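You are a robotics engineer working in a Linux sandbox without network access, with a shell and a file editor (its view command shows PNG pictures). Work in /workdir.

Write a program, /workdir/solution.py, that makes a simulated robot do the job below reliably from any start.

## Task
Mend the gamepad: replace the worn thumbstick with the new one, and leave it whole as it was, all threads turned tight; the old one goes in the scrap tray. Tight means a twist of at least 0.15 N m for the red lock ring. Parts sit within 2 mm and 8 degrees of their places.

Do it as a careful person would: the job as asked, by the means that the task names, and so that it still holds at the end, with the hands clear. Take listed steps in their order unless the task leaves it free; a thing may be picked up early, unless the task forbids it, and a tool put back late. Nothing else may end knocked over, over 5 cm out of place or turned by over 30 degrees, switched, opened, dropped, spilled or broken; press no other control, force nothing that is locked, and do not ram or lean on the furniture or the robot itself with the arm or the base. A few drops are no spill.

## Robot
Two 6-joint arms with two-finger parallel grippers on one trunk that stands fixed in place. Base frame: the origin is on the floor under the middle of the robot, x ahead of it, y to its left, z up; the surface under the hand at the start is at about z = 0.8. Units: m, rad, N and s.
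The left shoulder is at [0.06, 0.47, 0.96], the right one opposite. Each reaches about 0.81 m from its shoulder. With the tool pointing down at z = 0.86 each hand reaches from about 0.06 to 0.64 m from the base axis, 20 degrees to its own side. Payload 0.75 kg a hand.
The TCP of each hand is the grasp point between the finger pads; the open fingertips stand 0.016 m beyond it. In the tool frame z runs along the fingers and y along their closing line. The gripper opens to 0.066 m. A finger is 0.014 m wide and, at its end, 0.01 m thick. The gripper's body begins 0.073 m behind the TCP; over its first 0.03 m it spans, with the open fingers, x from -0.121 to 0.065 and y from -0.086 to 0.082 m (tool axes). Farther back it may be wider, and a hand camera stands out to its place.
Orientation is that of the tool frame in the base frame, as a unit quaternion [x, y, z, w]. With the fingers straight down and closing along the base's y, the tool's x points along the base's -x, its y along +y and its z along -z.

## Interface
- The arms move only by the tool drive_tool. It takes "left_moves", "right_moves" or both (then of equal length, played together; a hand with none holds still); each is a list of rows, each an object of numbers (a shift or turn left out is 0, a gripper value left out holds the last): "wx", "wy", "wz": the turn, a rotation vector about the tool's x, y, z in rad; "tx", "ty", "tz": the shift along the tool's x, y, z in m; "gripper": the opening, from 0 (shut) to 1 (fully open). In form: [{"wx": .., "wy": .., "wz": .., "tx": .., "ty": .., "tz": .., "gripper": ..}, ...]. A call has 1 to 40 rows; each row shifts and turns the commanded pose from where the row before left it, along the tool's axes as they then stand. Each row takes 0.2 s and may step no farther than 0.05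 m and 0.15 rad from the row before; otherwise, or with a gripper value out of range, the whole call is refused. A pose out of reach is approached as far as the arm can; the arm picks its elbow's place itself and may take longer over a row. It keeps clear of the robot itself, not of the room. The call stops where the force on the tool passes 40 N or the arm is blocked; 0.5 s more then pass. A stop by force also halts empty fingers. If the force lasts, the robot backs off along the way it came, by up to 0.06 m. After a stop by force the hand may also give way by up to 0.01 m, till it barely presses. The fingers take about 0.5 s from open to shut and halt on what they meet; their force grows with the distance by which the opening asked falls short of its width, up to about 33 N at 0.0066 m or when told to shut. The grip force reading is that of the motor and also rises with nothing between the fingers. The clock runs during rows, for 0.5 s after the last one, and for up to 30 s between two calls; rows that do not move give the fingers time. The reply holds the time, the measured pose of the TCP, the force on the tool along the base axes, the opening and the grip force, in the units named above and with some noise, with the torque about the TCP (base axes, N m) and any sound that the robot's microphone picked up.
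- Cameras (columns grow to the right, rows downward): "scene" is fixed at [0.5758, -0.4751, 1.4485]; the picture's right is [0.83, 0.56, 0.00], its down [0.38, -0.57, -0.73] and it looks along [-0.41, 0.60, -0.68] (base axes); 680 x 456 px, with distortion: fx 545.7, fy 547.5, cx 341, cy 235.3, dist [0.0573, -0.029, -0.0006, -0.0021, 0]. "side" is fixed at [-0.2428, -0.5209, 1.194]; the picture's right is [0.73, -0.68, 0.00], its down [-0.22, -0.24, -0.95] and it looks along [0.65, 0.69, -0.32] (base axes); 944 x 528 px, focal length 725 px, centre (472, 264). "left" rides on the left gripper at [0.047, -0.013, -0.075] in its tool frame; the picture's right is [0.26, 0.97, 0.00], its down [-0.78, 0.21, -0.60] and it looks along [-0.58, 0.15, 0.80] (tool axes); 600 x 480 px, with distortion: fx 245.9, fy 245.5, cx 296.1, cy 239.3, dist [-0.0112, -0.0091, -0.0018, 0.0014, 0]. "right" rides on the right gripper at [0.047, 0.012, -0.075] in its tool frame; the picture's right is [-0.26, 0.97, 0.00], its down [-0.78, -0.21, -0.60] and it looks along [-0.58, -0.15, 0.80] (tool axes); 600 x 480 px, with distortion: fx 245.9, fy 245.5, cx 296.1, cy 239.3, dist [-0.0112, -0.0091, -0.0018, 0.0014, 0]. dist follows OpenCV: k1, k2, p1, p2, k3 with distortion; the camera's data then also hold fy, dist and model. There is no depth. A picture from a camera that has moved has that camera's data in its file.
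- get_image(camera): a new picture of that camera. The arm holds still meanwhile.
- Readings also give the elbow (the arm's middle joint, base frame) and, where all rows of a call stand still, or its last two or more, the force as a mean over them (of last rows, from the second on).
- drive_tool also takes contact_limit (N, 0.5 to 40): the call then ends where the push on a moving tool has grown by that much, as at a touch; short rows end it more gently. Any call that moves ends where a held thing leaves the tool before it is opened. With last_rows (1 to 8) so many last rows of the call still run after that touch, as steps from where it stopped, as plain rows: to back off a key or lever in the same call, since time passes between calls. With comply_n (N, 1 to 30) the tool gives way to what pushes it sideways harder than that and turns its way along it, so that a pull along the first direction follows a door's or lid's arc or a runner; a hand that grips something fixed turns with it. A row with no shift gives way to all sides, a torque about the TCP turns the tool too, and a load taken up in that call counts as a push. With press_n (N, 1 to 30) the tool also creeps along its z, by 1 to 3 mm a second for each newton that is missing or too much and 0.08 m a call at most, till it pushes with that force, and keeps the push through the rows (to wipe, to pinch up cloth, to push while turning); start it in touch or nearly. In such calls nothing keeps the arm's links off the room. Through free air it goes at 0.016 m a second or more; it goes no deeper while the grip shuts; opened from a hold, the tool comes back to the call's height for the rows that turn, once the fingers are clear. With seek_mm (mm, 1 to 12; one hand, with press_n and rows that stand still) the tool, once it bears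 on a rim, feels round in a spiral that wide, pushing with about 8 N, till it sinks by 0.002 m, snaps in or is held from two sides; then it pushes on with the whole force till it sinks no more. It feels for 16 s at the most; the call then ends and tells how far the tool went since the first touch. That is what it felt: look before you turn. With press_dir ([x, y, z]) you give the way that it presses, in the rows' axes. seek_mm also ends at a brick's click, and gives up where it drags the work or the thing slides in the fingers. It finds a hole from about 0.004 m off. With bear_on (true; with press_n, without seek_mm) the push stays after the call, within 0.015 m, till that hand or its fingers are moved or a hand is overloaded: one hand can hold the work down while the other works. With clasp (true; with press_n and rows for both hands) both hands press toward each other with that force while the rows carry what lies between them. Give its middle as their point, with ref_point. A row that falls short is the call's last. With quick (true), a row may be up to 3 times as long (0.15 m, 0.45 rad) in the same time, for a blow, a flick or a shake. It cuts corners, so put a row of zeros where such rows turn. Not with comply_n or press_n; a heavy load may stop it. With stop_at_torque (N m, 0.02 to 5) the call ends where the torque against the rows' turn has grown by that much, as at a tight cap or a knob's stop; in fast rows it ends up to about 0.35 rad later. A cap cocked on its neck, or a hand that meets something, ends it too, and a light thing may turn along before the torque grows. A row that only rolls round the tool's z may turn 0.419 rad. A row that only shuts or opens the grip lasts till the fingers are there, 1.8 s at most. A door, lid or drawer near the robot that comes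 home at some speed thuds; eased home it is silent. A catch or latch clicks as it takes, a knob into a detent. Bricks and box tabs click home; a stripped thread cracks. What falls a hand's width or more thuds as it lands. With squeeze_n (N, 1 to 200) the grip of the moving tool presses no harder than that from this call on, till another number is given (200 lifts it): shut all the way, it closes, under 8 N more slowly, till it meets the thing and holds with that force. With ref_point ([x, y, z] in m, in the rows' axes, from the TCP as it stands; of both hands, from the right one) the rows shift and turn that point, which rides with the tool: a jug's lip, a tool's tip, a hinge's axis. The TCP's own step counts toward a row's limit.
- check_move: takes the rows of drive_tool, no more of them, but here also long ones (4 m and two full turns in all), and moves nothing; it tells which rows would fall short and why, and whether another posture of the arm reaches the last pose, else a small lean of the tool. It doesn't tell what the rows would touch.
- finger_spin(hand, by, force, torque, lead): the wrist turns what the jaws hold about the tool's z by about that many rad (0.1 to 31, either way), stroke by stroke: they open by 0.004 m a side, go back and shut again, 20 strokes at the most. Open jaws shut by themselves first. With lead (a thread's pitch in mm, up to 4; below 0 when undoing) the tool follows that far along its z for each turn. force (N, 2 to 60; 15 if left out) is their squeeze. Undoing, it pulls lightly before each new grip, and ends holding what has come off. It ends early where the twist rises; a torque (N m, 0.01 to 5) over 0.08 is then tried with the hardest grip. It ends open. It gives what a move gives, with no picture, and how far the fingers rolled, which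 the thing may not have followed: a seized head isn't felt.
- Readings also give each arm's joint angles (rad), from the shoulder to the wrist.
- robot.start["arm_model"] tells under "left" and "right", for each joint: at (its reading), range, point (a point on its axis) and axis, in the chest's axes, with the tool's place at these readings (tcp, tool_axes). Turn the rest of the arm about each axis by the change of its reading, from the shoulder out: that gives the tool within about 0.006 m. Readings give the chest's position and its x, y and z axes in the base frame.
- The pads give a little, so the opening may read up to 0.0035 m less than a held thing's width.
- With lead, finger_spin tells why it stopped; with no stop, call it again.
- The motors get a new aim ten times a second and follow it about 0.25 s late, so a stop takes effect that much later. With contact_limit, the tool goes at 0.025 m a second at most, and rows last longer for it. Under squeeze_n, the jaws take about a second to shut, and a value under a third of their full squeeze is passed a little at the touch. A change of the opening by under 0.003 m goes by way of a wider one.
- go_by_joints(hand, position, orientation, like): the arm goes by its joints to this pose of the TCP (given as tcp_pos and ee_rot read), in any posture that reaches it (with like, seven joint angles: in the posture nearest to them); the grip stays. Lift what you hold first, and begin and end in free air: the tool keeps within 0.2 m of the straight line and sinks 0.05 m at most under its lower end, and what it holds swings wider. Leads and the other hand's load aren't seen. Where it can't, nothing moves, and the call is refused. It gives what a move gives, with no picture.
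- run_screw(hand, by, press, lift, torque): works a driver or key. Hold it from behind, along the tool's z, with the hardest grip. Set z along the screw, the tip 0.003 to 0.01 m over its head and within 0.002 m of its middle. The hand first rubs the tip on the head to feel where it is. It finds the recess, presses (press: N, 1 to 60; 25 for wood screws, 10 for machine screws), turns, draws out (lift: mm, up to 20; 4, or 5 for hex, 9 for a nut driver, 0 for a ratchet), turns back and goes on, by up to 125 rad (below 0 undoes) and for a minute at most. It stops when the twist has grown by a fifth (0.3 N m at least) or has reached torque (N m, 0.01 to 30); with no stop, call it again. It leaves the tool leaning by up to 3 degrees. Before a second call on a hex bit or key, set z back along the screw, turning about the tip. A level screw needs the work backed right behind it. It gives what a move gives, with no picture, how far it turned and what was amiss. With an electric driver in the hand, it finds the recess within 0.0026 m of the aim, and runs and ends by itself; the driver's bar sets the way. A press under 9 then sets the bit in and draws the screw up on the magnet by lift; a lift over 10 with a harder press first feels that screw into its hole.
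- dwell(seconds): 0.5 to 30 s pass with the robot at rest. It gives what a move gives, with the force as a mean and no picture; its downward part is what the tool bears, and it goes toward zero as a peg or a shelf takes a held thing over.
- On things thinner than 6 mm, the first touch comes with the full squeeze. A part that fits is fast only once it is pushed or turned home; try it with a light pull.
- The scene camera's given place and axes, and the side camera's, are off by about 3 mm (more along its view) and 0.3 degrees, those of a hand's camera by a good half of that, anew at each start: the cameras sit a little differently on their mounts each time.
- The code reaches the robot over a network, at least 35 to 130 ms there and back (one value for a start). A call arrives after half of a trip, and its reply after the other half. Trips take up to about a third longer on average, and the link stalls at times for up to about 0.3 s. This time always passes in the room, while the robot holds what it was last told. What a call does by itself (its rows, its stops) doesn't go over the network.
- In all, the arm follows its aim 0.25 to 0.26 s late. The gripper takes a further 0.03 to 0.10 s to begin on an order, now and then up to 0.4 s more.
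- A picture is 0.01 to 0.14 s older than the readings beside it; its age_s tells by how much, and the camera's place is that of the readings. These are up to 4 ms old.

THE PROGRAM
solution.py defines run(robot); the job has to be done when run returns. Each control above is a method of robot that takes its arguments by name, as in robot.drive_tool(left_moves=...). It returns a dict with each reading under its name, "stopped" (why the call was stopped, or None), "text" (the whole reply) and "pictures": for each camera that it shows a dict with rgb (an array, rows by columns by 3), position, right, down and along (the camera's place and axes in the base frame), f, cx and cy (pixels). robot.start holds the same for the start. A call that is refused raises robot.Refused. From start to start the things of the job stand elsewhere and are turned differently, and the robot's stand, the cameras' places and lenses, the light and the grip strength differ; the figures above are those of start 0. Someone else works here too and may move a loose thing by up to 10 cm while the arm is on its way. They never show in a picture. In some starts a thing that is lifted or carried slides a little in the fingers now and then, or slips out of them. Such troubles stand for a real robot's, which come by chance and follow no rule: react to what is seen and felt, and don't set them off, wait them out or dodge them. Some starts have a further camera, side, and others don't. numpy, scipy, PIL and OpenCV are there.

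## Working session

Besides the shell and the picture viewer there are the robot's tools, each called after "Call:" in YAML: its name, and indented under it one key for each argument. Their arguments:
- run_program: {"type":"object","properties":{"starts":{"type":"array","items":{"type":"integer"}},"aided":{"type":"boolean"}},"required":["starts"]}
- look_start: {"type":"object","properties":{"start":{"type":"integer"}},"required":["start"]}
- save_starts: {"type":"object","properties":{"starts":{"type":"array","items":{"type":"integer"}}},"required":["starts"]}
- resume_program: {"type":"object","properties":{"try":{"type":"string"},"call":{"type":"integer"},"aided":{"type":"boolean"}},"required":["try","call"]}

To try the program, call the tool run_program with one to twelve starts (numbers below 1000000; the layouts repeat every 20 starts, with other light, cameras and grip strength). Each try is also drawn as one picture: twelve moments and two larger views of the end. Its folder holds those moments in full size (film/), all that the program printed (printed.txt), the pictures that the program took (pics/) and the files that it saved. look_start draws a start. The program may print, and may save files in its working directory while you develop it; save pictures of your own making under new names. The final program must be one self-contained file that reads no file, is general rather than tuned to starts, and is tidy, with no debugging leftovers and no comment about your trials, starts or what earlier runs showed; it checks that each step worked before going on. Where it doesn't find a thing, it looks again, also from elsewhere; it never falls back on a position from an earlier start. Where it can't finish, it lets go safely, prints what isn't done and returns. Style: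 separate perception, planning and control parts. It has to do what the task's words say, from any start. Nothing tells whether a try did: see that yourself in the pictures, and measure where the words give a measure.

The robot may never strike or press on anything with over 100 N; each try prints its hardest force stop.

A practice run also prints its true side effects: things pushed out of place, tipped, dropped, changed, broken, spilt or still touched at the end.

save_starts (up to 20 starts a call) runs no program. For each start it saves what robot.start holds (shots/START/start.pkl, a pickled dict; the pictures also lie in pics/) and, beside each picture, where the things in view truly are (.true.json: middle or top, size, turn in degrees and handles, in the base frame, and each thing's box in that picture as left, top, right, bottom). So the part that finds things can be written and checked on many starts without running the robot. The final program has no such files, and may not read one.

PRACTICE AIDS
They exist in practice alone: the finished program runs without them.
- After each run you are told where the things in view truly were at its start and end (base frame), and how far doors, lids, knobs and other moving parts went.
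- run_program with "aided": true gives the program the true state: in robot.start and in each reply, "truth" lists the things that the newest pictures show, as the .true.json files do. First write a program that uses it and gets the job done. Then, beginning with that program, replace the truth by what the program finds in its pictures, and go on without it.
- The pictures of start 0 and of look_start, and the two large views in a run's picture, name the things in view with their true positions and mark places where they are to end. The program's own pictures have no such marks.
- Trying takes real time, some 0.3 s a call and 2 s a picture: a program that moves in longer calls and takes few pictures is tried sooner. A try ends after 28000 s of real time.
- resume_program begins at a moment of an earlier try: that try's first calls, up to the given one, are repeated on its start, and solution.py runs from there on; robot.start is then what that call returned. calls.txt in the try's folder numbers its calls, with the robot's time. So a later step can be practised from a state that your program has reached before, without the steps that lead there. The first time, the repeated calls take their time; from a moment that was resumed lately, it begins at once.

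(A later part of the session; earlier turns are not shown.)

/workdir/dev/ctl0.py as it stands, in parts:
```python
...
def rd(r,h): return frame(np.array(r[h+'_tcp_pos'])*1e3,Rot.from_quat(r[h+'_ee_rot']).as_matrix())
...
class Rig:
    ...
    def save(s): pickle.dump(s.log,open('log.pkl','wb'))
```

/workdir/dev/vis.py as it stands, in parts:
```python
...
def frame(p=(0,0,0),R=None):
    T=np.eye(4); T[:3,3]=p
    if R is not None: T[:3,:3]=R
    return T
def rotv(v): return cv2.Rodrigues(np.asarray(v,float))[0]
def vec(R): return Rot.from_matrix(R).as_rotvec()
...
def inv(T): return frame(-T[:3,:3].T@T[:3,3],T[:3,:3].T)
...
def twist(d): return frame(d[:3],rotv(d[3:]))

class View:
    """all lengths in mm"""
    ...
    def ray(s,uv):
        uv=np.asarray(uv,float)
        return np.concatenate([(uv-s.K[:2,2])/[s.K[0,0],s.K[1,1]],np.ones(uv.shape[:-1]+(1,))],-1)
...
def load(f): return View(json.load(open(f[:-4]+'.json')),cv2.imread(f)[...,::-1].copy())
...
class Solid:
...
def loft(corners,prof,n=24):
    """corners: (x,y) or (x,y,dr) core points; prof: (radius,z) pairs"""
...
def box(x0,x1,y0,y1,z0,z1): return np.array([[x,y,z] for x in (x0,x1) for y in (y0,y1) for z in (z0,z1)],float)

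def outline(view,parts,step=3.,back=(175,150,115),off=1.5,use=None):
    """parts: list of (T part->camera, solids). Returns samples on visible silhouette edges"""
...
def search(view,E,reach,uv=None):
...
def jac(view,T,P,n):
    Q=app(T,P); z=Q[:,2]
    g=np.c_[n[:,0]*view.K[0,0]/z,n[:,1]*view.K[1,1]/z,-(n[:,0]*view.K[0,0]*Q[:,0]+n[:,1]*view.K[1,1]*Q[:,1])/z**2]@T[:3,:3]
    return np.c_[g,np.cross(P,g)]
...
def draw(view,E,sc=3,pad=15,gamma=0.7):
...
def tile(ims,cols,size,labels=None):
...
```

```bash
cd /workdir; cut -c1-150 runs/003_start0/printed.txt | head -50; python3 -c "
import pickle,sys; sys.path.insert(0,'dev')
from ctl0 import *
L=pickle.load(open('runs/003_start0/log.pkl','rb'))
k=0
for e in L:
    if e[0]=='go':
        extra=[l for l in e[3]['text'].split('\n') if not l.startswith(('left_','right_','chest','t:'))]
        if len(extra)!=1: print(k,extra,e[3][e[1]+'_joint angles'], [x for x in e[3] if not x.startswith(('left_','right_','chest'))])
        k+=1
"
```

```text
go left [ 300.  300. 1050.] err [ 0.1 -0.8  0. ] [0.344 0.344 0.   ] None [4.4, -3.4, 2.2] 0.0663 t 1.6
go right [ 300. -250. 1050.] err [ 0.2  1.5 -2.8] [0.229 0.458 0.115] None [5.5, 4.7, 2.7] 0.0661 t 3.4
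go left [357.854  63.134 960.696] err [0.046 2.566 2.404] [ 0.065 -0.23  -0.125] None [-6.9, 8.9, -2.3] 0.0663 t 5.8
go left [379.995  84.256 943.727] err [ 1.105  0.844 -9.627] [1.511 0.514 0.309] None [9.1, -11.2, 0.5] 0.0663 t 7.0
go left [384.872  99.681 954.652] err [ 1.528 -1.681 -9.852] [ 0.954  0.664 -0.313] None [7.4, -8.6, -0.9] 0.0663 t 9.0
go left [372.102 101.169 922.066] err [ 0.798  0.131 -8.666] [1.321 0.707 0.098] None [9.3, -8.0, -1.9] 0.0663 t 10.2
go left [384.063  73.997 973.464] err [-0.263 -0.097  0.436] [ 0.109  0.196 -0.023] None [-8.1, 10.2, -2.9] 0.0663 t 12.3
go left [342.757 113.842 943.551] err [ 0.843 -2.642 -6.051] [1.131 0.531 0.046] None [4.7, -7.5, -0.6] 0.0663 t 14.1
go left [334.722 114.994 941.789] err [ 3.278  2.006 -0.689] [ 0.038 -1.257 -8.936] None [-3.6, 5.4, -1.8] 0.0663 t 15.9
go left [352.836 112.381 933.177] err [ 5.364 -1.181  5.523] [-0.063 -1.773 -8.729] None [-0.1, -0.9, 3.6] 0.0663 t 17.1
go left [344.132  75.335 984.687] err [-3.932  1.765  0.913] [-0.559 -1.2   -8.333] None [-4.1, 8.1, -2.6] 0.0663 t 19.9
go left [372.978  86.64  927.64 ] err [ 0.622 -4.34   5.76 ] [-0.178 -1.745 -8.392] None [-2.7, 2.1, 1.8] 0.0663 t 21.3
go left [391.633  95.08  959.586] err [-0.233 -7.78   2.614] [-0.512 -0.989 -8.769] None [-9.3, 9.3, -2.0] 0.0663 t 23.6
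go left [356.293 106.66  936.138] err [ 6.007 -1.96  -5.938] [ 0.861 -0.362 -8.584] None [7.0, -7.0, -1.4] 0.0663 t 25.0
go left [369.392 134.912 981.235] err [ 7.208 -5.112 -6.135] [ 0.253 -0.713 -8.504] None [6.8, -6.5, 0.6] 0.0663 t 27.0
go left [352.329  80.445 912.781] err [-3.929 -0.045  0.619] [-0.799 -1.191 -8.86 ] None [-5.6, 8.1, -1.6] 0.0663 t 28.4
go left [396.195 118.577 960.944] err [ 3.605 -5.877 -5.744] [ 0.166 -0.662 -8.418] None [-3.0, 2.5, -3.2] 0.0663 t 30.6
go left [371.135 109.023 926.632] err [ 3.065 -5.923 -6.932] [ 0.221 -0.04  -8.722] None [6.7, -8.7, -1.5] 0.0663 t 31.7
go left [388.756 112.719 988.303] err [ 0.544 -6.419  2.697] [-0.372 -1.142 -8.454] None [-7.8, 6.6, -1.9] 0.0663 t 33.7
go left [352.328  96.331 942.892] err [ 1.972 -2.031 -6.192] [ 0.226 -0.162 -8.774] None [6.5, -8.7, -0.4] 0.0663 t 35.1
go left [376.534  80.506 965.78 ] err [-2.634 -5.706  2.22 ] [-0.117 -1.214 -8.916] None [-7.8, 10.3, -1.7] 0.0663 t 37.8
go left [335.792 111.514 927.119] err [ 5.508  0.486 -3.719] [ 0.439 -0.268 -8.64 ] None [5.1, -5.7, -1.6] 0.0663 t 39.1
go left [393. 325. 937.] err [34.3 -9.1  1.5] [-0.459 -0.918 -8.947] None [-5.8, 3.2, -0.3] 0.0663 t 41.5
go left [393. 325. 937.] err [34.3 -9.4  1.9] [-0.573 -0.918 -8.947] None [-7.1, 3.3, -0.5] 0.0663 t 42.4
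go left [393. 325. 937.] err [34.4 -9.5  2. ] [-0.573 -0.918 -8.947] None [-7.3, 2.0, -1.0] 0.0663 t 43.2
go left [393. 325. 937.] err [34.5 -9.6  2. ] [-0.574 -0.918 -8.604] None [-1.6, -0.3, 0.3] 0.053 t 44.3
go left [393. 325. 937.] err [34.5 -9.6  2. ] [-0.574 -0.918 -8.604] None [-0.7, 0.3, 0.8] 0.053 t 45.2
go left [393. 325. 937.] err [34.6 -9.7  2.1] [-0.574 -0.918 -8.604] None [-2.4, 0.0, 0.6] 0.0402 t 46.4
go left [393. 325. 937.] err [34.6 -9.7  2.1] [-0.688 -1.032 -8.604] None [-2.0, 1.1, -0.1] 0.0402 t 47.2
go left [393. 325. 937.] err [34.7 -9.8  2.1] [-0.688 -1.032 -8.604] None [-0.7, 0.1, 0.8] 0.0261 t 48.3
go left [393. 325. 937.] err [34.7 -9.9  2.1] [-0.688 -1.032 -8.604] None [-0.5, 0.4, 0.9] 0.0261 t 49.2
go left [393. 325. 937.] err [ 34.7 -10.    2.1] [-0.688 -1.032 -8.604] None [-2.5, 0.4, -0.3] 0.0129 t 50.4
go left [393. 325. 937.] err [ 34.8 -10.    2.1] [-0.688 -1.032 -8.604] None [-1.6, 0.3, 0.3] 0.0129 t 51.2
go left [393. 325. 937.] err [ 34.8 -10.1   2.1] [-0.803 -1.032 -8.604] None [-2.9, 0.8, 0.1] 0.0 t 52.3
go left [393. 325. 937.] err [ 34.9 -10.1   2.2] [-0.803 -1.032 -8.604] None [-2.1, 0.4, 0.9] 0.0 t 53.1
go left [ 300.  300. 1050.] err [32.3  3.6 -6.2] [-0.688 -0.459 -8.49 ] None [3.8, -2.0, -0.8] 0.0658 t 54.9
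go right [334.554  85.132 978.321] err [ -3.654 -28.332   9.279] [-0.33   0.67   0.123] None [-3.1, -5.4, -0.4] 0.0661 t 58.0
go right [338.149 114.395 925.12 ] err [ -6.949 -57.495  49.78 ] [ 9.142 -1.149  1.464] None [3.5, 6.9, -0.3] 0.0661 t 59.0
go right [379.145 119.846 972.186] err [-48.745 -63.846  14.614] [  8.65  -11.322  45.064] None [-0.6, -3.9, -0.2] 0.0661 t 60.2
go right [373.801 107.445 915.098] err [-32.001 -52.145  24.702] [  7.398 -13.992  44.473] None [1.6, 1.1, 1.2] 0.0661 t 61.6
go right [386.343  77.573 957.067] err [-24.543 -42.973   7.633] [  6.756 -12.155  45.119] None [11.8, 17.8, 3.7] 0.0661 t 63.6
go right [358.079 100.895 940.312] err [-30.679 -65.895   4.688] [  6.423 -11.993  44.876] None [6.0, 11.4, -0.8] 0.0661 t 64.8
go right [349.782 109.079 946.647] err [-33.282 -78.079   0.553] [  6.174 -12.339  45.09 ] None [0.4, 0.9, -3.8] 0.0661 t 66.7
go right [381.999 111.948 929.345] err [-46.699 -54.648  27.455] [  9.587 -16.016  44.848] None [-2.4, -6.6, -0.1] 0.0661 t 68.2
go right [360.778 115.496 982.622] err [-50.878 -84.396   3.478] [  8.402 -14.825  44.249] None [5.4, 13.1, 1.7] 0.0661 t 70.8
go right [358.933 109.912 923.98 ] err [-36.833 -70.812  23.42 ] [  9.096 -15.951  44.647] None [-0.6, -1.4, 2.2] 0.0661 t 72.0
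go right [359.991 100.56  955.048] err [-35.591 -75.56   15.452] [  9.257 -15.378  44.327] None [-3.9, -9.4, -2.3] 0.0661 t 74.4
go right [335.619  86.122 939.732] err [-13.119 -82.622  -0.832] [  8.169 -14.588  44.956] None [5.7, 10.2, -0.2] 0.0661 t 75.5
go right [371.949 112.842 949.132] err [-46.249 -70.042  20.368] [  9.54  -15.666  44.745] None [-6.3, -13.1, -3.5] 0.0661 t 77.7
go right [373.284  86.991 944.502] err [-24.984 -60.191   5.498] [  7.997 -14.529  44.491] None [9.1, 16.7, 1.7] 0.0661 t 78.7
8 ['left hand out of reach, approached as far as the arm can: row 5 (row 5: joint 6 at its end (1 is at the shoulder); short by 0.003 m and 0.122 rad)', "left joints allow a turn about the tool's z of: [6.109, 0.0]"] [0.92, 0.202, 0.0, 1.737, -0.045, 0.946, 3.058] ['stopped', 'text', 't', 'left hand out of reach, approached as far as the arm can', "left joints allow a turn about the tool's z of", 'truth', 'pictures']
36 ['right hand out of reach, approached as far as the arm can: row 12 (row 12: the arm is stretched; short by 0.029 m and 0.017 rad)', "right joints allow a turn about the tool's z of: [1.92, -4.014]"] [1.126, 0.965, 0.0, 0.257, -0.093, 1.77, 1.089] ['stopped', 'text', 't', 'right hand out of reach, approached as far as the arm can', "right joints allow a turn about the tool's z of", 'truth', 'pictures']
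37 ['right hand out of reach, approached as far as the arm can: row 1 (row 1: the arm is stretched; short by 0.019 m and 0.052 rad)', "right joints allow a turn about the tool's z of: [1.92, -4.014]"] [1.126, 0.976, 0.0, 0.278, -0.093, 1.759, 1.093] ['stopped', 'text', 't', 'right hand out of reach, approached as far as the arm can', "right joints allow a turn about the tool's z of", 'truth', 'pictures']
38 ['right hand out of reach, approached as far as the arm can: row 1 (row 1: the arm is stretched; short by 0.01 m and 0.122 rad)', "right joints allow a turn about the tool's z of: [1.92, -4.014]"] [1.126, 0.979, 0.0, 0.232, -0.093, 1.787, 1.105] ['stopped', 'text', 't', 'right hand out of reach, approached as far as the arm can', "right joints allow a turn about the tool's z of", 'truth', 'pictures']
39 ['right hand out of reach, approached as far as the arm can: row 3 (row 3: the arm is stretched; short by 0.009 m and 0.052 rad)', "right joints allow a turn about the tool's z of: [1.92, -4.014]"] [1.031, 1.033, 0.0, 0.286, 0.143, 1.737, 1.037] ['stopped', 'text', 't', 'right hand out of reach, approached as far as the arm can', "right joints allow a turn about the tool's z of", 'truth', 'pictures']
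43 ['right hand out of reach, approached as far as the arm can: row 3 (row 3: the arm is stretched; short by 0.006 m and 0.052 rad)', "right joints allow a turn about the tool's z of: [0.349, -5.585]"] [1.14, 0.998, 0.0, 0.298, -0.154, 1.737, 2.609] ['stopped', 'text', 't', 'right hand out of reach, approached as far as the arm can', "right joints allow a turn about the tool's z of", 'truth', 'pictures']
```

```bash
cd /workdir/dev; cat > t2.py <<'EOF'
from ctl0 import *
S=pickle.load(open('../shots/0/start.pkl','rb'))
L=pickle.load(open('../runs/003_start0/log.pkl','rb'))
def fk(m,q):
    T=np.eye(4)
    for a,p,q0,qq in zip(m['axis'],m['point'],m['at'],q):
        a=np.array(a); p=np.array(p)*1e3
        if np.linalg.norm(a)<.5: continue
        R=rotv(a/np.linalg.norm(a)*(qq-q0)); T=T@frame(p-R@p,R)
    return frame([0,0,960])@T@frame(np.array(m['tcp'])*1e3,Rot.from_matrix(np.array(m['tool_axes']).T).as_matrix())
k=0
for e in L:
    if e[0]=='go' and k%3==0:
        h=e[1]; r=e[3]; F=fk(S['arm_model'][h],r[h+'_joint angles']); B=rd(r,h)
        print(h,F[:3,3]-B[:3,3],np.degrees(vec(F[:3,:3]@B[:3,:3].T)),r['chest position'])
    k+=e[0]=='go'
k=0
for e in L:
    if e[0]=='pic':
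        k+=1
        if k%4: continue
        h=e[1]; v=View(e[4]['pictures'][h]); X=inv(rd(e[3],h))@v.T; print(h,X[:3,3],X[:3,:3].T.ravel())
ims=[View(e[4]['pictures'][e[1]]).rgb for e in L if e[0]=='pic' and e[2]=='finger']
ims=[(255*(i/255.)**.45).astype(np.uint8) for i in ims]
save('../pics/a.png',tile(ims,3,(600,480)))
for i in range(0,20,3):
    s=pickle.load(open(f'../shots/{i}/start.pkl','rb'))
    for h in ('left','right'):
        p=s['pictures'][h]; X=inv(rd(s,h))@View(p).T; print(i,h,X[:3,3],X[:3,2],p['f'],p['fy'],p['cx'],p['cy'],p['dist'],p['rgb'].shape)
EOF
python3 t2.py
```

```text
left [-0.298  0.23  -0.176] [ 0.036 -0.063  0.042] [-0.0001, -0.0001, 0.9601]
left [ 0.194 -0.104  0.284] [-0.067  0.05   0.024] [-0.0001, -0.0001, 0.9601]
left [-0.29  -0.26  -0.139] [-0.004 -0.071  0.03 ] [-0.0001, -0.0001, 0.9601]
left [-0.318 -0.457  0.035] [-0.032  0.017 -0.078] [-0.0001, -0.0001, 0.9601]
left [0.408 0.406 0.104] [-0.038 -0.055  0.109] [-0.0001, -0.0001, 0.9601]
left [-0.472 -0.339 -0.085] [ 0.006  0.02  -0.045] [-0.0001, -0.0001, 0.9601]
left [-0.283 -0.517 -0.077] [-0.003 -0.074 -0.036] [-0.0001, -0.0001, 0.9601]
left [ 0.3    0.364 -0.227] [0.093 0.009 0.078] [-0.0001, -0.0001, 0.9601]
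left [-0.087 -0.004  0.013] [-0.017 -0.052  0.101] [-0.0001, -0.0001, 0.9601]
left [-0.287  0.197 -0.087] [-0.018 -0.051 -0.012] [-0.0001, -0.0001, 0.9601]
left [-0.427  0.414 -0.884] [ 0.149  0.16  -0.012] [-0.0001, -0.0001, 0.9601]
left [ 0.263 -0.118 -0.305] [ 0.077 -0.019  0.03 ] [-0.0001, -0.0001, 0.9601]
right [ 0.221 -0.291  0.142] [-0.022  0.023  0.048] [-0.0001, -0.0001, 0.9601]
right [ 0.083 -0.25   0.458] [-0.063 -0.126 -0.075] [-0.0001, -0.0001, 0.9601]
right [-0.274  0.309  0.901] [ 0.114 -0.049 -0.051] [-0.0001, -0.0001, 0.9601]
right [-0.754  0.403  0.077] [0.023 0.062 0.035] [-0.0001, -0.0001, 0.9601]
right [-0.276  0.133 -0.191] [ 0.036  0.067 -0.002] [-0.0001, -0.0001, 0.9601]
right [ 0.124 -0.38   0.126] [ 0.001 -0.058 -0.077] [-0.0001, -0.0001, 0.9601]
right [ 0.297 -0.035 -0.266] [-0.095 -0.02  -0.015] [-0.0001, -0.0001, 0.9601]
right [-0.177  0.035  0.282] [ 0.048 -0.032  0.121] [-0.0001, -0.0001, 0.9601]
right [-0.584  0.3    0.405] [0.005 0.061 0.04 ] [-0.0001, -0.0001, 0.9601]
right [-0.465 -0.064 -0.372] [-0.046 -0.027  0.049] [-0.0001, -0.0001, 0.9601]
right [-0.346 -0.04  -0.181] [-0.087  0.028 -0.045] [-0.0001, -0.0001, 0.9601]
right [ 0.222  0.291 -0.38 ] [-0.045 -0.065  0.026] [-0.0001, -0.0001, 0.9601]
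left [ 48.273 -12.806 -76.074] [ 0.256  0.967  0.    -0.777  0.206 -0.595 -0.576  0.153  0.803]
left [ 48.503 -12.005 -75.718] [ 0.256  0.967 -0.003 -0.776  0.204 -0.597 -0.576  0.156  0.803]
left [ 47.79  -12.819 -74.997] [ 0.256  0.967  0.002 -0.774  0.206 -0.599 -0.579  0.152  0.801]
left [ 47.468 -12.811 -75.713] [ 0.256  0.967 -0.004 -0.778  0.203 -0.595 -0.574  0.155  0.804]
left [ 47.522 -12.457 -75.545] [ 0.255  0.967 -0.002 -0.776  0.203 -0.597 -0.577  0.154  0.802]
left [ 47.296 -13.028 -75.871] [ 0.255  0.967 -0.001 -0.776  0.204 -0.597 -0.577  0.153  0.802]
right [ 46.81   13.053 -75.831] [-0.256  0.967 -0.    -0.776 -0.206 -0.596 -0.576 -0.152  0.803]
right [ 46.922  12.512 -74.712] [-0.255  0.967 -0.003 -0.774 -0.206 -0.598 -0.579 -0.15   0.801]
right [ 47.937  12.775 -74.272] [-0.255  0.967  0.002 -0.778 -0.204 -0.593 -0.573 -0.153  0.805]
right [ 46.865  12.58  -75.953] [-0.256  0.967 -0.003 -0.773 -0.206 -0.6   -0.581 -0.152  0.8  ]
right [ 46.758  11.883 -75.51 ] [-0.257  0.966  0.    -0.775 -0.206 -0.597 -0.577 -0.154  0.802]
right [ 46.616  12.162 -75.532] [-0.256  0.967  0.001 -0.776 -0.205 -0.597 -0.577 -0.153  0.802]
right [ 46.401  12.137 -75.52 ] [-0.257  0.966  0.002 -0.776 -0.205 -0.597 -0.577 -0.154  0.802]
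0 left [ 47.21  -13.024 -76.165] [-0.577  0.154  0.802] 245.9 245.5 296.1 239.3 [-0.011 -0.009 -0.002  0.001  0.   ] (480, 600, 3)
0 right [ 46.883  12.943 -75.909] [-0.576 -0.151  0.803] 245.9 245.5 296.1 239.3 [-0.011 -0.009 -0.002  0.001  0.   ] (480, 600, 3)
3 left [ 46.721 -12.893 -76.497] [-0.577  0.152  0.802] 245.9 245.5 296.1 239.3 [-0.011 -0.009 -0.002  0.001  0.   ] (480, 600, 3)
3 right [ 47.15   13.278 -75.546] [-0.577 -0.153  0.802] 245.9 245.5 296.1 239.3 [-0.011 -0.009 -0.002  0.001  0.   ] (480, 600, 3)
6 left [ 46.606 -12.967 -76.482] [-0.577  0.155  0.802] 245.9 245.5 296.1 239.3 [-0.011 -0.009 -0.002  0.001  0.   ] (480, 600, 3)
6 right [ 47.551  13.185 -75.429] [-0.579 -0.153  0.801] 245.9 245.5 296.1 239.3 [-0.011 -0.009 -0.002  0.001  0.   ] (480, 600, 3)
9 left [ 47.39  -12.531 -76.065] [-0.576  0.152  0.803] 245.9 245.5 296.1 239.3 [-0.011 -0.009 -0.002  0.001  0.   ] (480, 600, 3)
9 right [ 46.384  12.516 -75.867] [-0.575 -0.154  0.803] 245.9 245.5 296.1 239.3 [-0.011 -0.009 -0.002  0.001  0.   ] (480, 600, 3)
12 left [ 47.663 -12.368 -76.674] [-0.574  0.154  0.804] 245.9 245.5 296.1 239.3 [-0.011 -0.009 -0.002  0.001  0.   ] (480, 600, 3)
12 right [ 46.583  12.081 -75.88 ] [-0.576 -0.152  0.803] 245.9 245.5 296.1 239.3 [-0.011 -0.009 -0.002  0.001  0.   ] (480, 600, 3)
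15 left [ 47.207 -12.927 -75.864] [-0.578  0.154  0.801] 245.9 245.5 296.1 239.3 [-0.011 -0.009 -0.002  0.001  0.   ] (480, 600, 3)
15 right [ 46.68   12.268 -75.872] [-0.576 -0.154  0.803] 245.9 245.5 296.1 239.3 [-0.011 -0.009 -0.002  0.001  0.   ] (480, 600, 3)
18 left [ 46.875 -12.115 -76.867] [-0.578  0.154  0.802] 245.9 245.5 296.1 239.3 [-0.011 -0.009 -0.002  0.001  0.   ] (480, 600, 3)
18 right [ 47.557  12.031 -75.645] [-0.577 -0.153  0.802] 245.9 245.5 296.1 239.3 [-0.011 -0.009 -0.002  0.001  0.   ] (480, 600, 3)
```

View /workdir/pics/a.png

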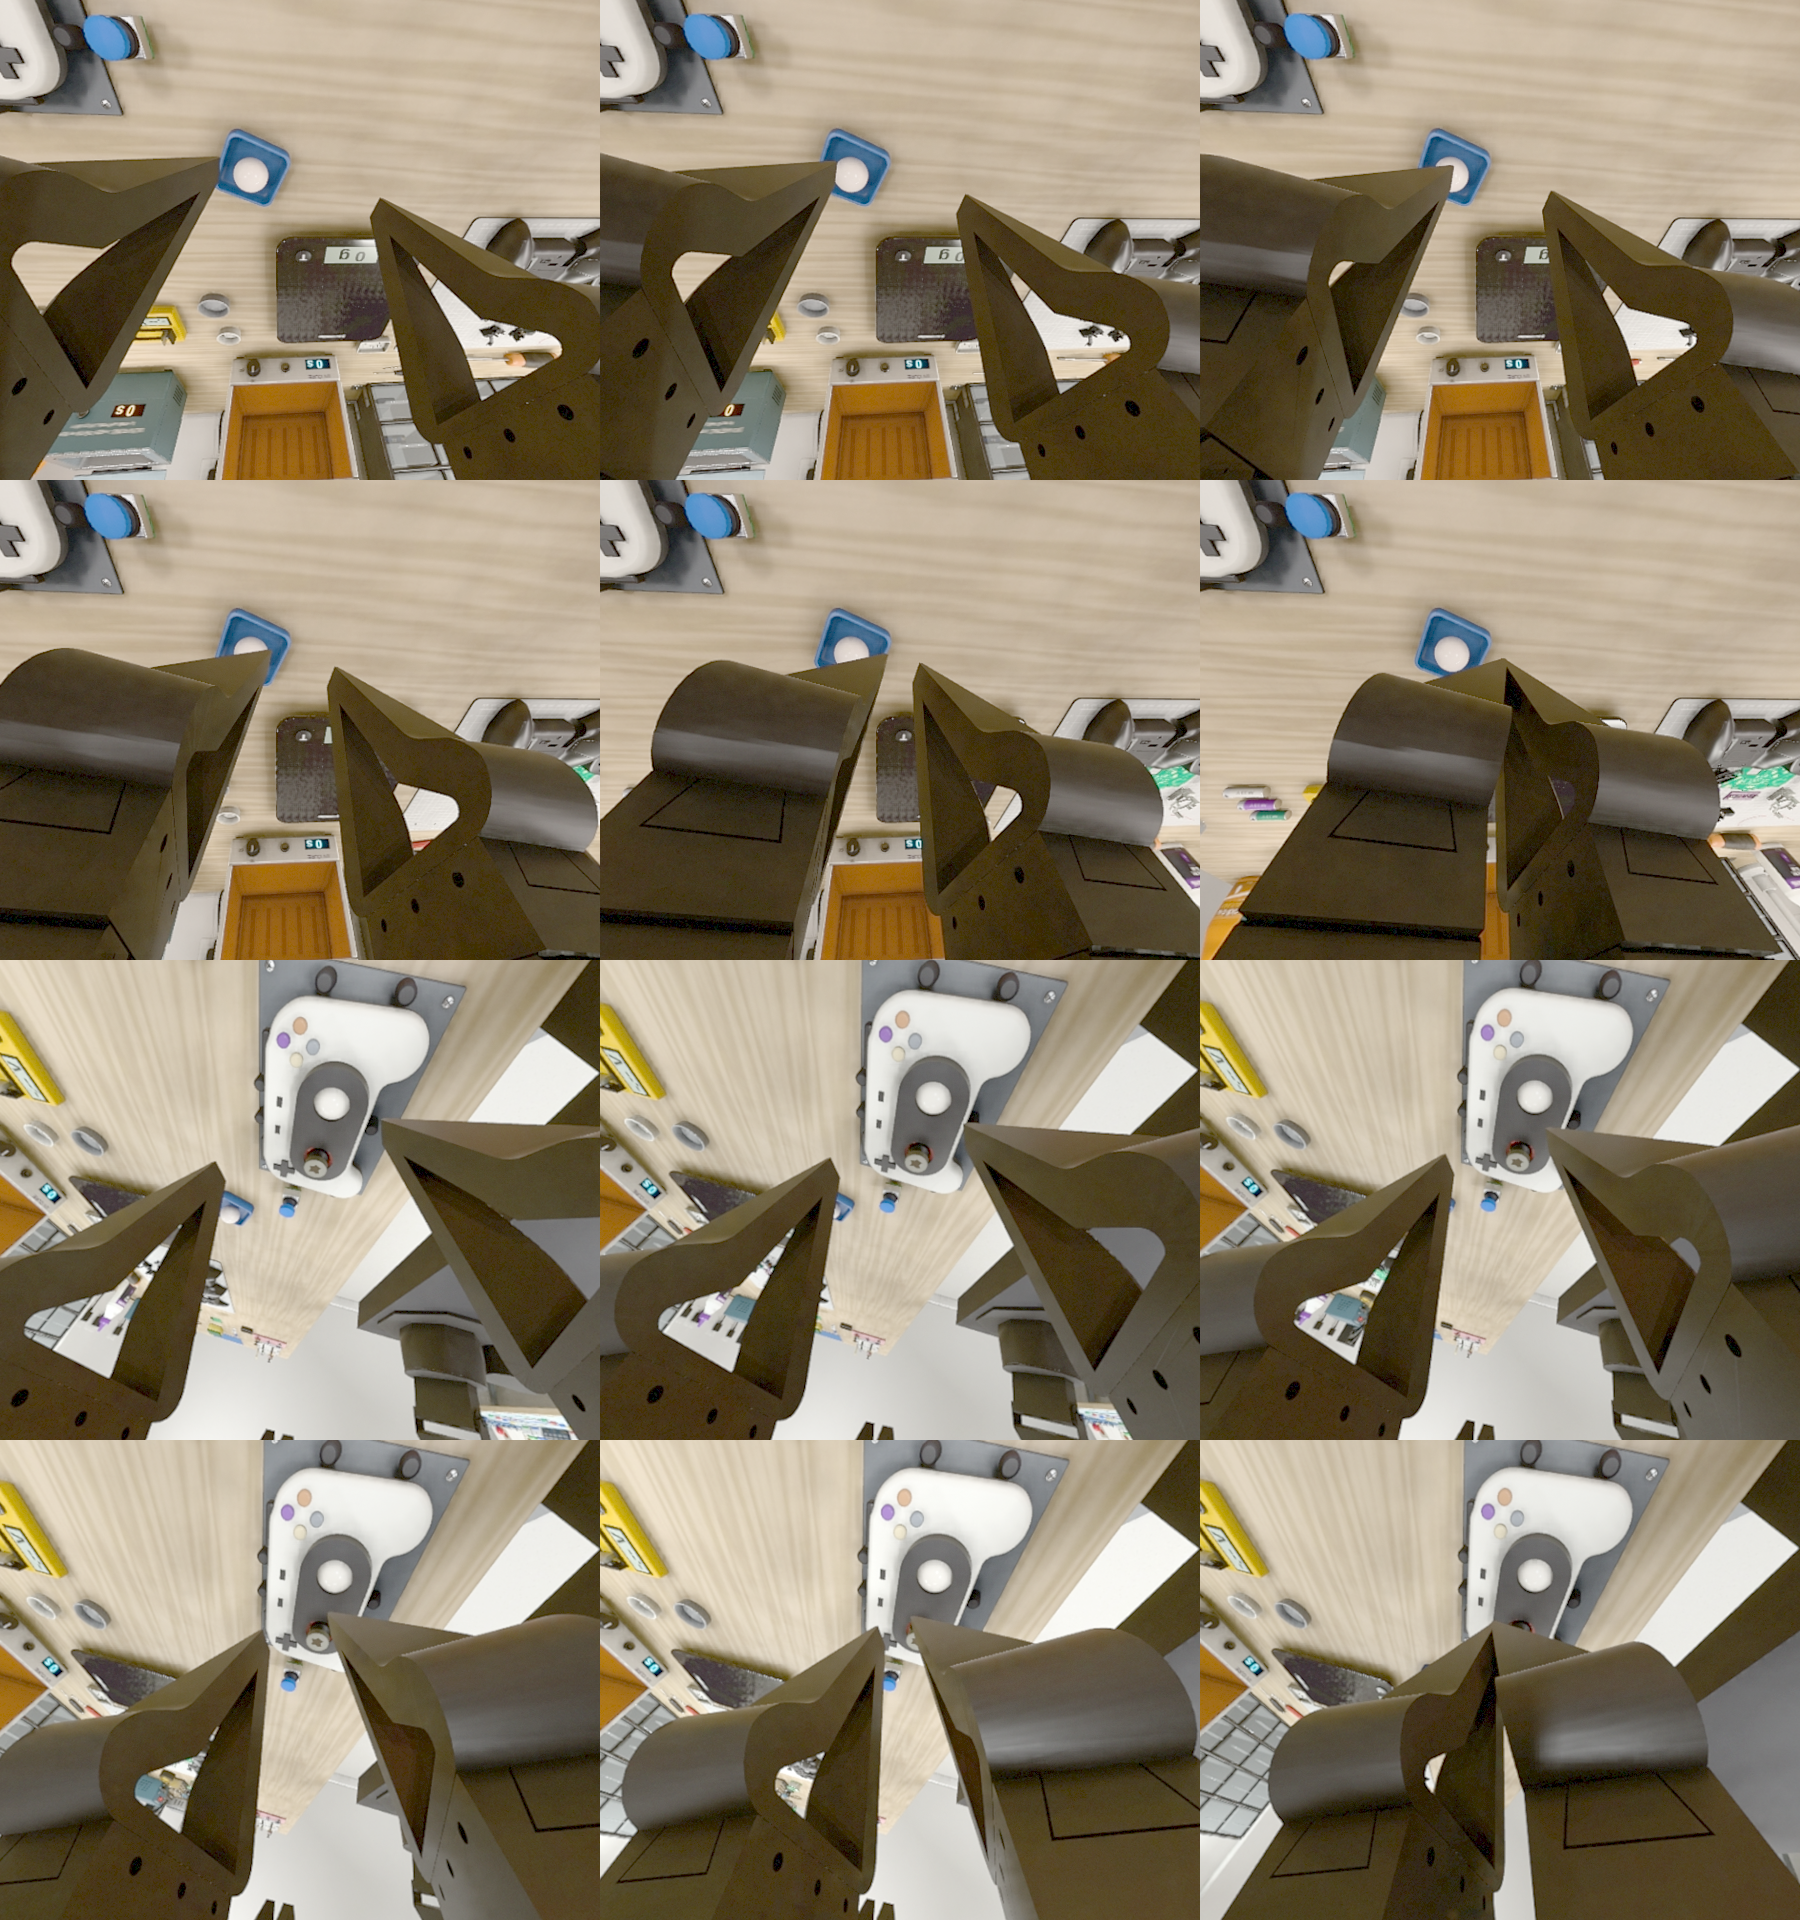

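```bash
cd /workdir/dev; cat > t3.py <<'EOF'
from ctl0 import *
L=pickle.load(open('../runs/003_start0/log.pkl','rb'))
F=[(e[3]['left_opening']*1e3,View(e[4]['pictures']['left'])) for e in L if e[0]=='pic' and e[2]=='finger' and e[1]=='left']
X=frame([47,-12.8,-76],Rot.from_matrix(np.array([[.256,.967,0],[-.776,.205,-.596],[-.577,.153,.802]]).T).as_matrix())
v=F[0][1]
def tri(obs):
    A=[];b=[]
    for k,s,uv in obs:
        d=X[:3,:3]@v.ray(uv); d/=np.linalg.norm(d); o=X[:3,3].copy(); o[1]-=s*F[k][0]/2
        if s<0: o[1]*=-1; d[1]*=-1
        M=np.eye(3)-np.outer(d,d); A.append(M); b.append(M@o)
    x,res,*_=np.linalg.lstsq(np.vstack(A),np.concatenate(b),rcond=None); return x,res
print('tip+',tri([(0,-1,(219,157)),(0,1,(379,198)),(5,1,(306,179))]))
print('tip-',tri([(0,-1,(218,181)),(0,1,(370,218))]))
print('win tip',tri([(0,-1,(199,192)),(0,1,(390,234))]))
print('win base',tri([(0,-1,(87,388)),(0,1,(437,430))]))
print('inner base',tri([(0,-1,(92,400)),(0,1,(418,428))]))
print('outer knee',tri([(2,-1,(113,180)),(0,1,(498,266)),(2,1,(452,250))]))
print('knuckle in',tri([(2,-1,(150,203)),(2,1,(500,265))]))
print('knuckle out top',tri([(4,-1,(120,180)),(5,-1,(182,193)),(3,-1,(63,168))]))
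print('knuckle out bottom',tri([(4,-1,(52,283)),(5,-1,(128,297)),(5,1,(518,358))]))
ims=[]
for st in (0,):
    s=load('../runs/002_start0/pics/000_side.png'); ims.append(s.rgb[0:200,360:660])
    s=load('../shots/15/pics/000_scene.png'); ims.append(s.rgb[0:230,0:400])
    s=load('../shots/4/pics/000_scene.png'); ims.append(s.rgb[100:300,60:300])
    s=load('../shots/3/pics/000_scene.png'); ims.append(s.rgb[60:220,120:320])
ims=[(255*(i/255.)**.45).astype(np.uint8) for i in ims]
save('../pics/a.png',tile(ims,2,(900,620)))
EOF
python3 t3.py
```

```text
tip+ (array([ 8.927,  1.109, 19.938]), array([0.423]))
tip- (array([ 1.345, -0.865, 14.583]), array([0.071]))
win tip (array([ 4.494,  1.369, -1.606]), array([0.159]))
win base (array([-15.007,   6.258, -55.004]), array([0.757]))
inner base (array([-24.893,   8.246, -52.764]), array([0.274]))
outer knee (array([ 11.017,  30.459, -16.044]), array([9.683]))
knuckle in (array([ 27.751,   7.417, -46.153]), array([2.389]))
knuckle out top (array([ 30.539,  22.919, -48.765]), array([0.186]))
knuckle out bottom (array([ 22.974,  24.932, -58.855]), array([0.267]))
```

View /workdir/pics/a.png

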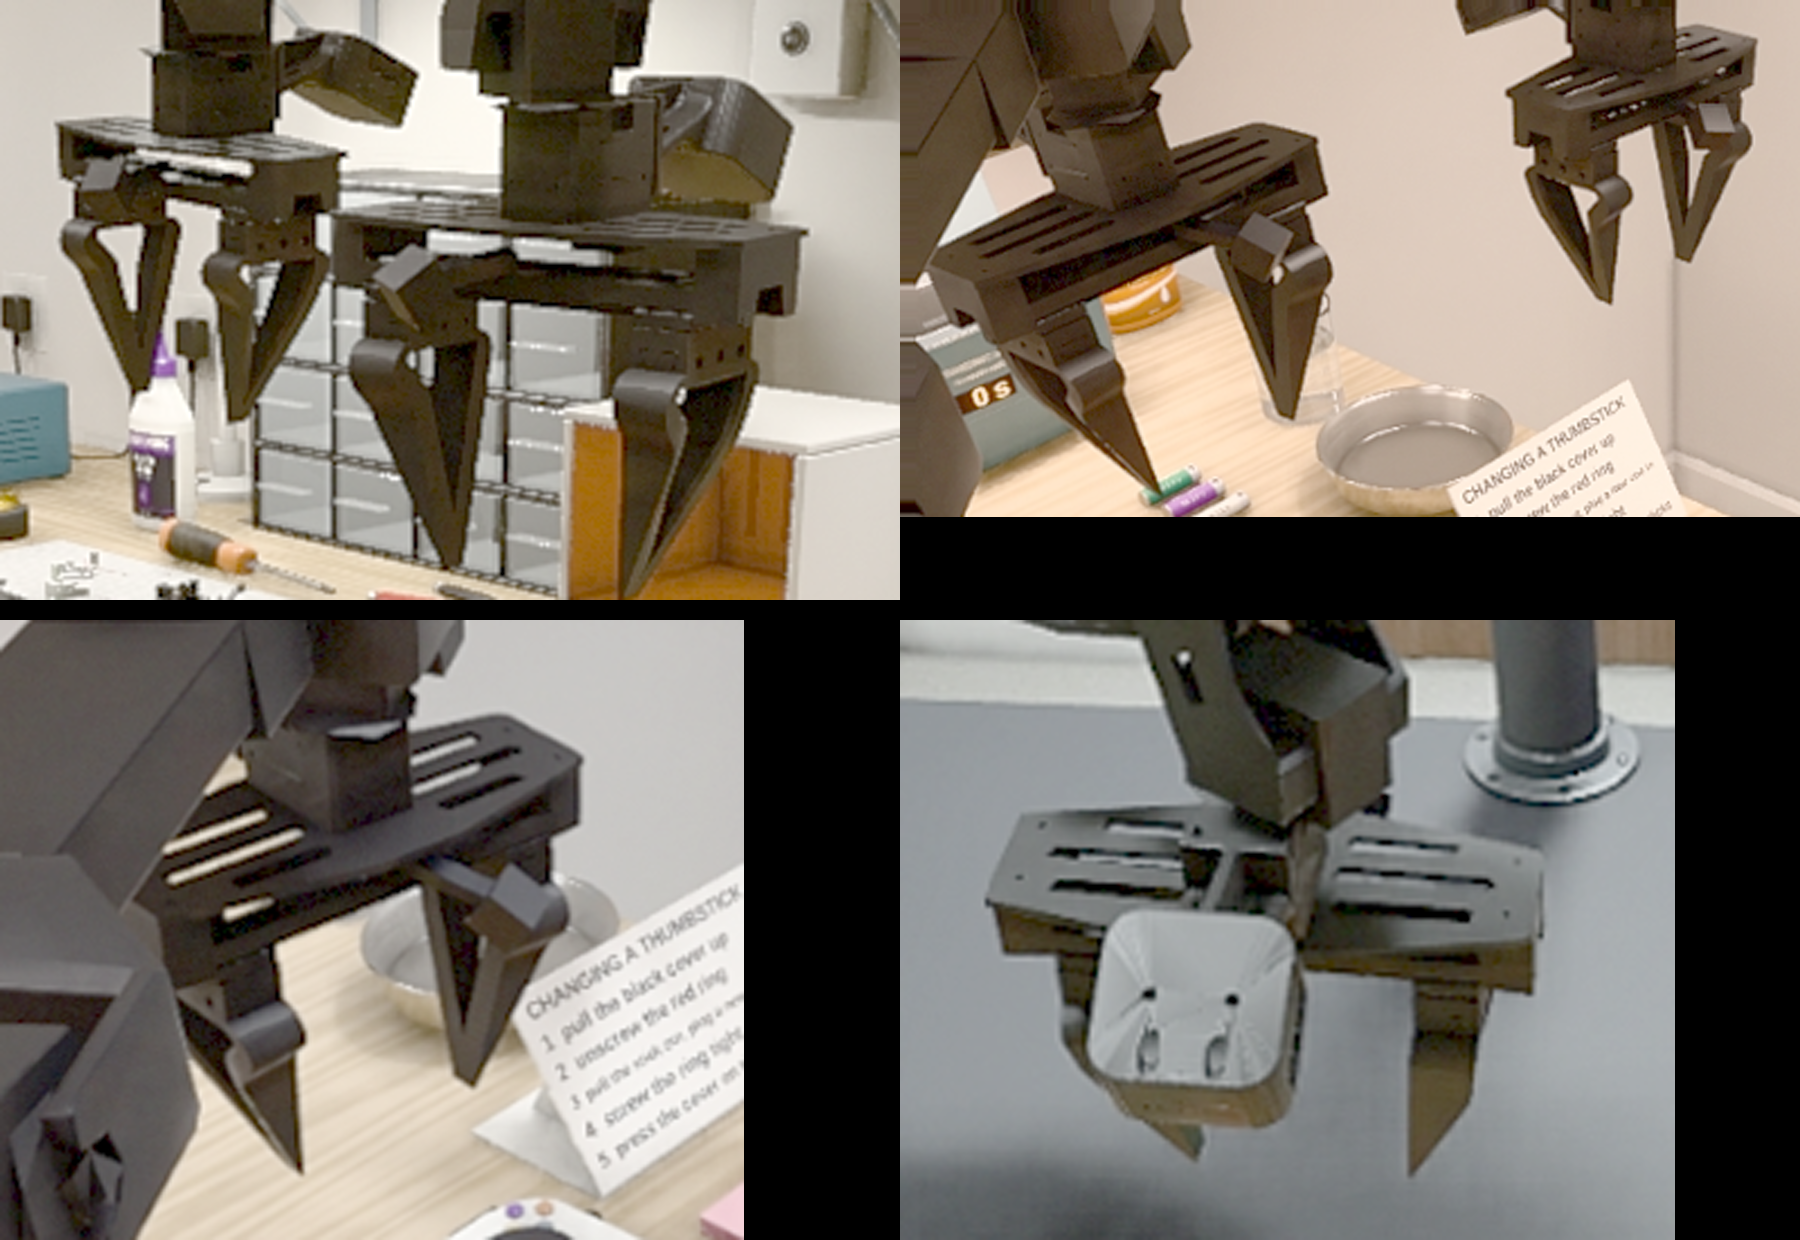

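```bash
cd /workdir/dev; cat > ba.py <<'EOF'
from vis import *
def ba(p,free,build,shots,poses,reaches=(4,3,2,2),prior=None,back=(175,150,115),step=3.,verbose=True):
    """shots: dict(view,key,arg,others,pre) ; poses[key]=dict(T,T0,sig). part->cam = pre@T"""
    p=dict(p); p0=dict(p); keys=list(poses); nf=len(free); N=nf+6*len(keys)
    for reach in reaches:
        cache={}
        def models(arg):
            if arg not in cache:
                base=build(p,arg); ds=[]
                for f in free:
                    q=dict(p); q[f]+=0.01; ds.append([(a.pts-b.pts)/0.01 for a,b in zip(build(q,arg),base)])
                cache[arg]=(base,[np.stack([d[i] for d in ds],-1) if ds else np.zeros(b.pts.shape+(0,)) for i,b in enumerate(base)])
            return cache[arg]
        data=[]
        for sh in shots:
            base,D=models(sh.get('arg')); v=sh['view']; T=sh.get('pre',np.eye(4))@poses[sh['key']]['T']
            E=outline(v,[(T,base)]+sh.get('others',[]),use=[0],back=sh.get('back',back),step=step)
            if E is None or len(E['uv'])<5: continue
            d,q=search(v,E,reach); J=jac(v,T,E['P'],E['n'])
            dP=np.stack([D[s][a]*(1-t)+D[s][b]*t for s,a,b,t in zip(E['solid'],E['a'],E['b'],E['t'])])
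            Jp=np.einsum('ni,nif->nf',J[:,:3],dP); k=nf+6*keys.index(sh['key'])
            E.update(q=q,tgt=E['uv']+E['n']*d[:,None]); sh['E']=E
            data.append((np.r_[np.arange(nf),k+np.arange(6)],np.c_[Jp,J],d,q*E['w']*sh.get('w',1),E))
        x=np.zeros(N)
        for it in range(6):
            H=np.zeros((N,N)); g=np.zeros(N); c=max(0.4,reach*.7/(1+it))
            for idx,J,d,w0,E in data:
                r=d-J@x[idx]; w=w0/(1+(r/c)**2); H[np.ix_(idx,idx)]+=(J.T*w)@J; g[idx]+=(J.T*w)@d; E['r']=r
            for i,f in enumerate(free):
                m,s=(prior or {}).get(f,(p[f],1.5)); H[i,i]+=1/s**2; g[i]+=(m-p[f])/s**2
            for j,k in enumerate(keys):
                P=poses[k]; sl=slice(nf+6*j,nf+6*j+6)
                # prior given about point P['about'] (part frame)
                A=frame(P.get('about',(0,0,0))); D=inv(A)@inv(P['T0'])@P['T']@A; e=np.r_[D[:3,3],vec(D[:3,:3])]
                M=np.eye(6); M[:3,3:]=-np.cross(np.eye(3),A[:3,3]); Wt=np.diag(1/np.array(P['sig'],float)**2)
                H[sl,sl]+=M.T@Wt@M; g[sl]-=M.T@Wt@e
            x=np.linalg.solve(H,g)
        for i,f in enumerate(free): p[f]=round(float(p[f]+x[i]),3)
        for j,k in enumerate(keys): poses[k]['T']=poses[k]['T']@twist(x[nf+6*j:nf+6*j+6])
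        r=np.concatenate([E['r'] for *_,E in data]); q=np.concatenate([E['q'] for *_,E in data])
        if verbose: print('reach',reach,'n',len(r),'inl',((abs(r)<1)*q).mean().round(3),'med',np.median(abs(r[q>.5])).round(3),flush=True)
    sd=np.sqrt(np.diag(np.linalg.inv(H)))[:nf]
    if verbose: print({f:(round(p[f],2),round(float(s),2)) for f,s in zip(free,sd)})
    return p
EOF
cat > fingermodel.py <<'EOF'
from vis import *
def mount(h):
    s=1 if h=='left' else -1
    return frame([47,-12.6*s,-76],Rot.from_matrix(np.array([[.256*s,.967,0],[-.776,.205*s,-.596],[-.577,.153*s,.802]]).T).as_matrix())
F0=dict(ax=8,ay=0,az=18,bx=1,by=0,bz=16,cx=-22,cy=0,cz=-45,dx=19,dy=0,dz=-28,ex=19,ey=22,ez=-28,t=1.)
def fingers(p,op):
    g=type('P',(),p); S=[]
    for s in (1,-1):
        V=np.array([[g.ax,g.ay,g.az],[g.bx,g.by,g.bz],[g.ax,g.ay+g.t,g.az],[g.bx,g.by+g.t,g.bz],[g.cx,g.cy,g.cz],[g.dx,g.dy,g.dz],[g.ex,g.ey,g.ez],[-13,22,-28],[g.cx,22,g.cz]],float)
        K=loft([(24,-45)],[(9,0),(9,23)],12)[:,[0,2,1]]
        K=np.vstack([K,box(-27,26,-1,25,-75,-52),[[g.dx+1,-.5,g.dz+3],[g.ex+1,24,g.ez+3],[-17,-.5,-28]]])
        for P,c,w in ((V,(25,20,15),1),(K,None,0)):
            P=P.copy(); P[:,1]=s*(P[:,1]+op/2); S.append(Solid(P,c,w))
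    return S
EOF
cat > t4.py <<'EOF'
from ba import *
from fingermodel import *
shots=[];poses={}
def add(key,h,v,op):
    if key not in poses: poses[key]=dict(T=inv(mount(h)),T0=inv(mount(h)),sig=[1.5]*3+[.003]*3,about=mount(h)[:3,3],h=h)
    shots.append(dict(view=v,key=key,arg=op))
for st in (0,7):
    for e in pickle.load(open(f'../runs/003_start{st}/log.pkl','rb')):
        if e[0]=='pic' and e[2]=='finger': add((st,e[1]),e[1],View(e[4]['pictures'][e[1]]),e[3][e[1]+'_opening']*1e3)
n0=len(shots)
for i in range(20):
    s=pickle.load(open(f'../shots/{i}/start.pkl','rb'))
    for h in ('left','right'): add((i,h),h,View(s['pictures'][h]),s[h+'_opening']*1e3)
p=ba(F0,[],fingers,shots,poses,reaches=(12,8))
p=ba(p,['ax','ay','az','bx','by','bz','cx','cy','dx','dy','ex','ey','t'],fingers,shots,poses,reaches=(8,6,4,3,2,2,2))
print(p)
D=[]
for k,P in poses.items():
    X=inv(P['T']); D.append(np.r_[X[:3,3]-mount(P['h'])[:3,3],np.degrees(vec(X[:3,:3]@mount(P['h'])[:3,:3].T))])
D=np.array(D); print(D[:8],D.mean(0),D.std(0))
save('../pics/a.png',tile([draw(s['view'],s['E'],gamma=.5) for s in shots[:6]+shots[8:11]+shots[n0+4:n0+7]],3,(640,420)))
EOF
python3 t4.py
```

```text
reach 12 n 7333 inl 0.323 med 1.402
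reach 8 n 7985 inl 0.313 med 1.485
{}
reach 8 n 8070 inl 0.859 med 0.096
reach 6 n 6521 inl 0.915 med 0.09
reach 4 n 6464 inl 0.919 med 0.091
reach 3 n 6468 inl 0.92 med 0.091
reach 2 n 6469 inl 0.921 med 0.092
reach 2 n 6469 inl 0.921 med 0.093
reach 2 n 6469 inl 0.921 med 0.092
{'ax': (8.44, 0.25), 'ay': (0.09, 0.08), 'az': (16.21, 0.33), 'bx': (-1.29, 0.25), 'by': (-0.06, 0.07), 'bz': (15.81, 0.3), 'cx': (-23.02, 0.35), 'cy': (5.87, 0.14), 'dx': (18.53, 1.5), 'dy': (1.71, 1.5), 'ex': (17.27, 0.3), 'ey': (21.1, 0.73), 't': (1.66, 0.15)}
{'ax': 8.439, 'ay': 0.092, 'az': 16.212, 'bx': -1.286, 'by': -0.056, 'bz': 15.812, 'cx': -23.018, 'cy': 5.869, 'cz': -45, 'dx': 18.53, 'dy': 1.709, 'dz': -28, 'ex': 17.266, 'ey': 21.103, 'ez': -28, 't': 1.657}
[[-1.168 -0.313 -2.079  0.    -0.073  0.073]
 [-1.307 -1.513  1.849  0.037  0.027  0.142]
 [ 0.981 -0.582 -2.034 -0.042 -0.005 -0.109]
 [ 0.514  3.648 -2.785 -0.136 -0.008  0.096]
 [-1.067  0.693  0.953  0.035 -0.007 -0.109]
 [ 1.251  0.756 -0.17  -0.07   0.024  0.071]
 [ 2.551 -1.652 -2.293  0.033  0.036 -0.024]
 [-0.745 -1.192  1.437 -0.08  -0.011  0.228]] [ 0.001  0.318 -0.001 -0.019 -0.    -0.008] [1.423 1.203 1.748 0.05  0.037 0.096]Traceback (most recent call last):
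  File "/workdir/dev/t4.py", line 21, in <module>
    save('../pics/a.png',tile([draw(s['view'],s['E'],gamma=.5) for s in shots[:6]+shots[8:11]+shots[n0+4:n0+7]],3,(640,420)))
                                              ~^^^^^
KeyError: 'E'
```

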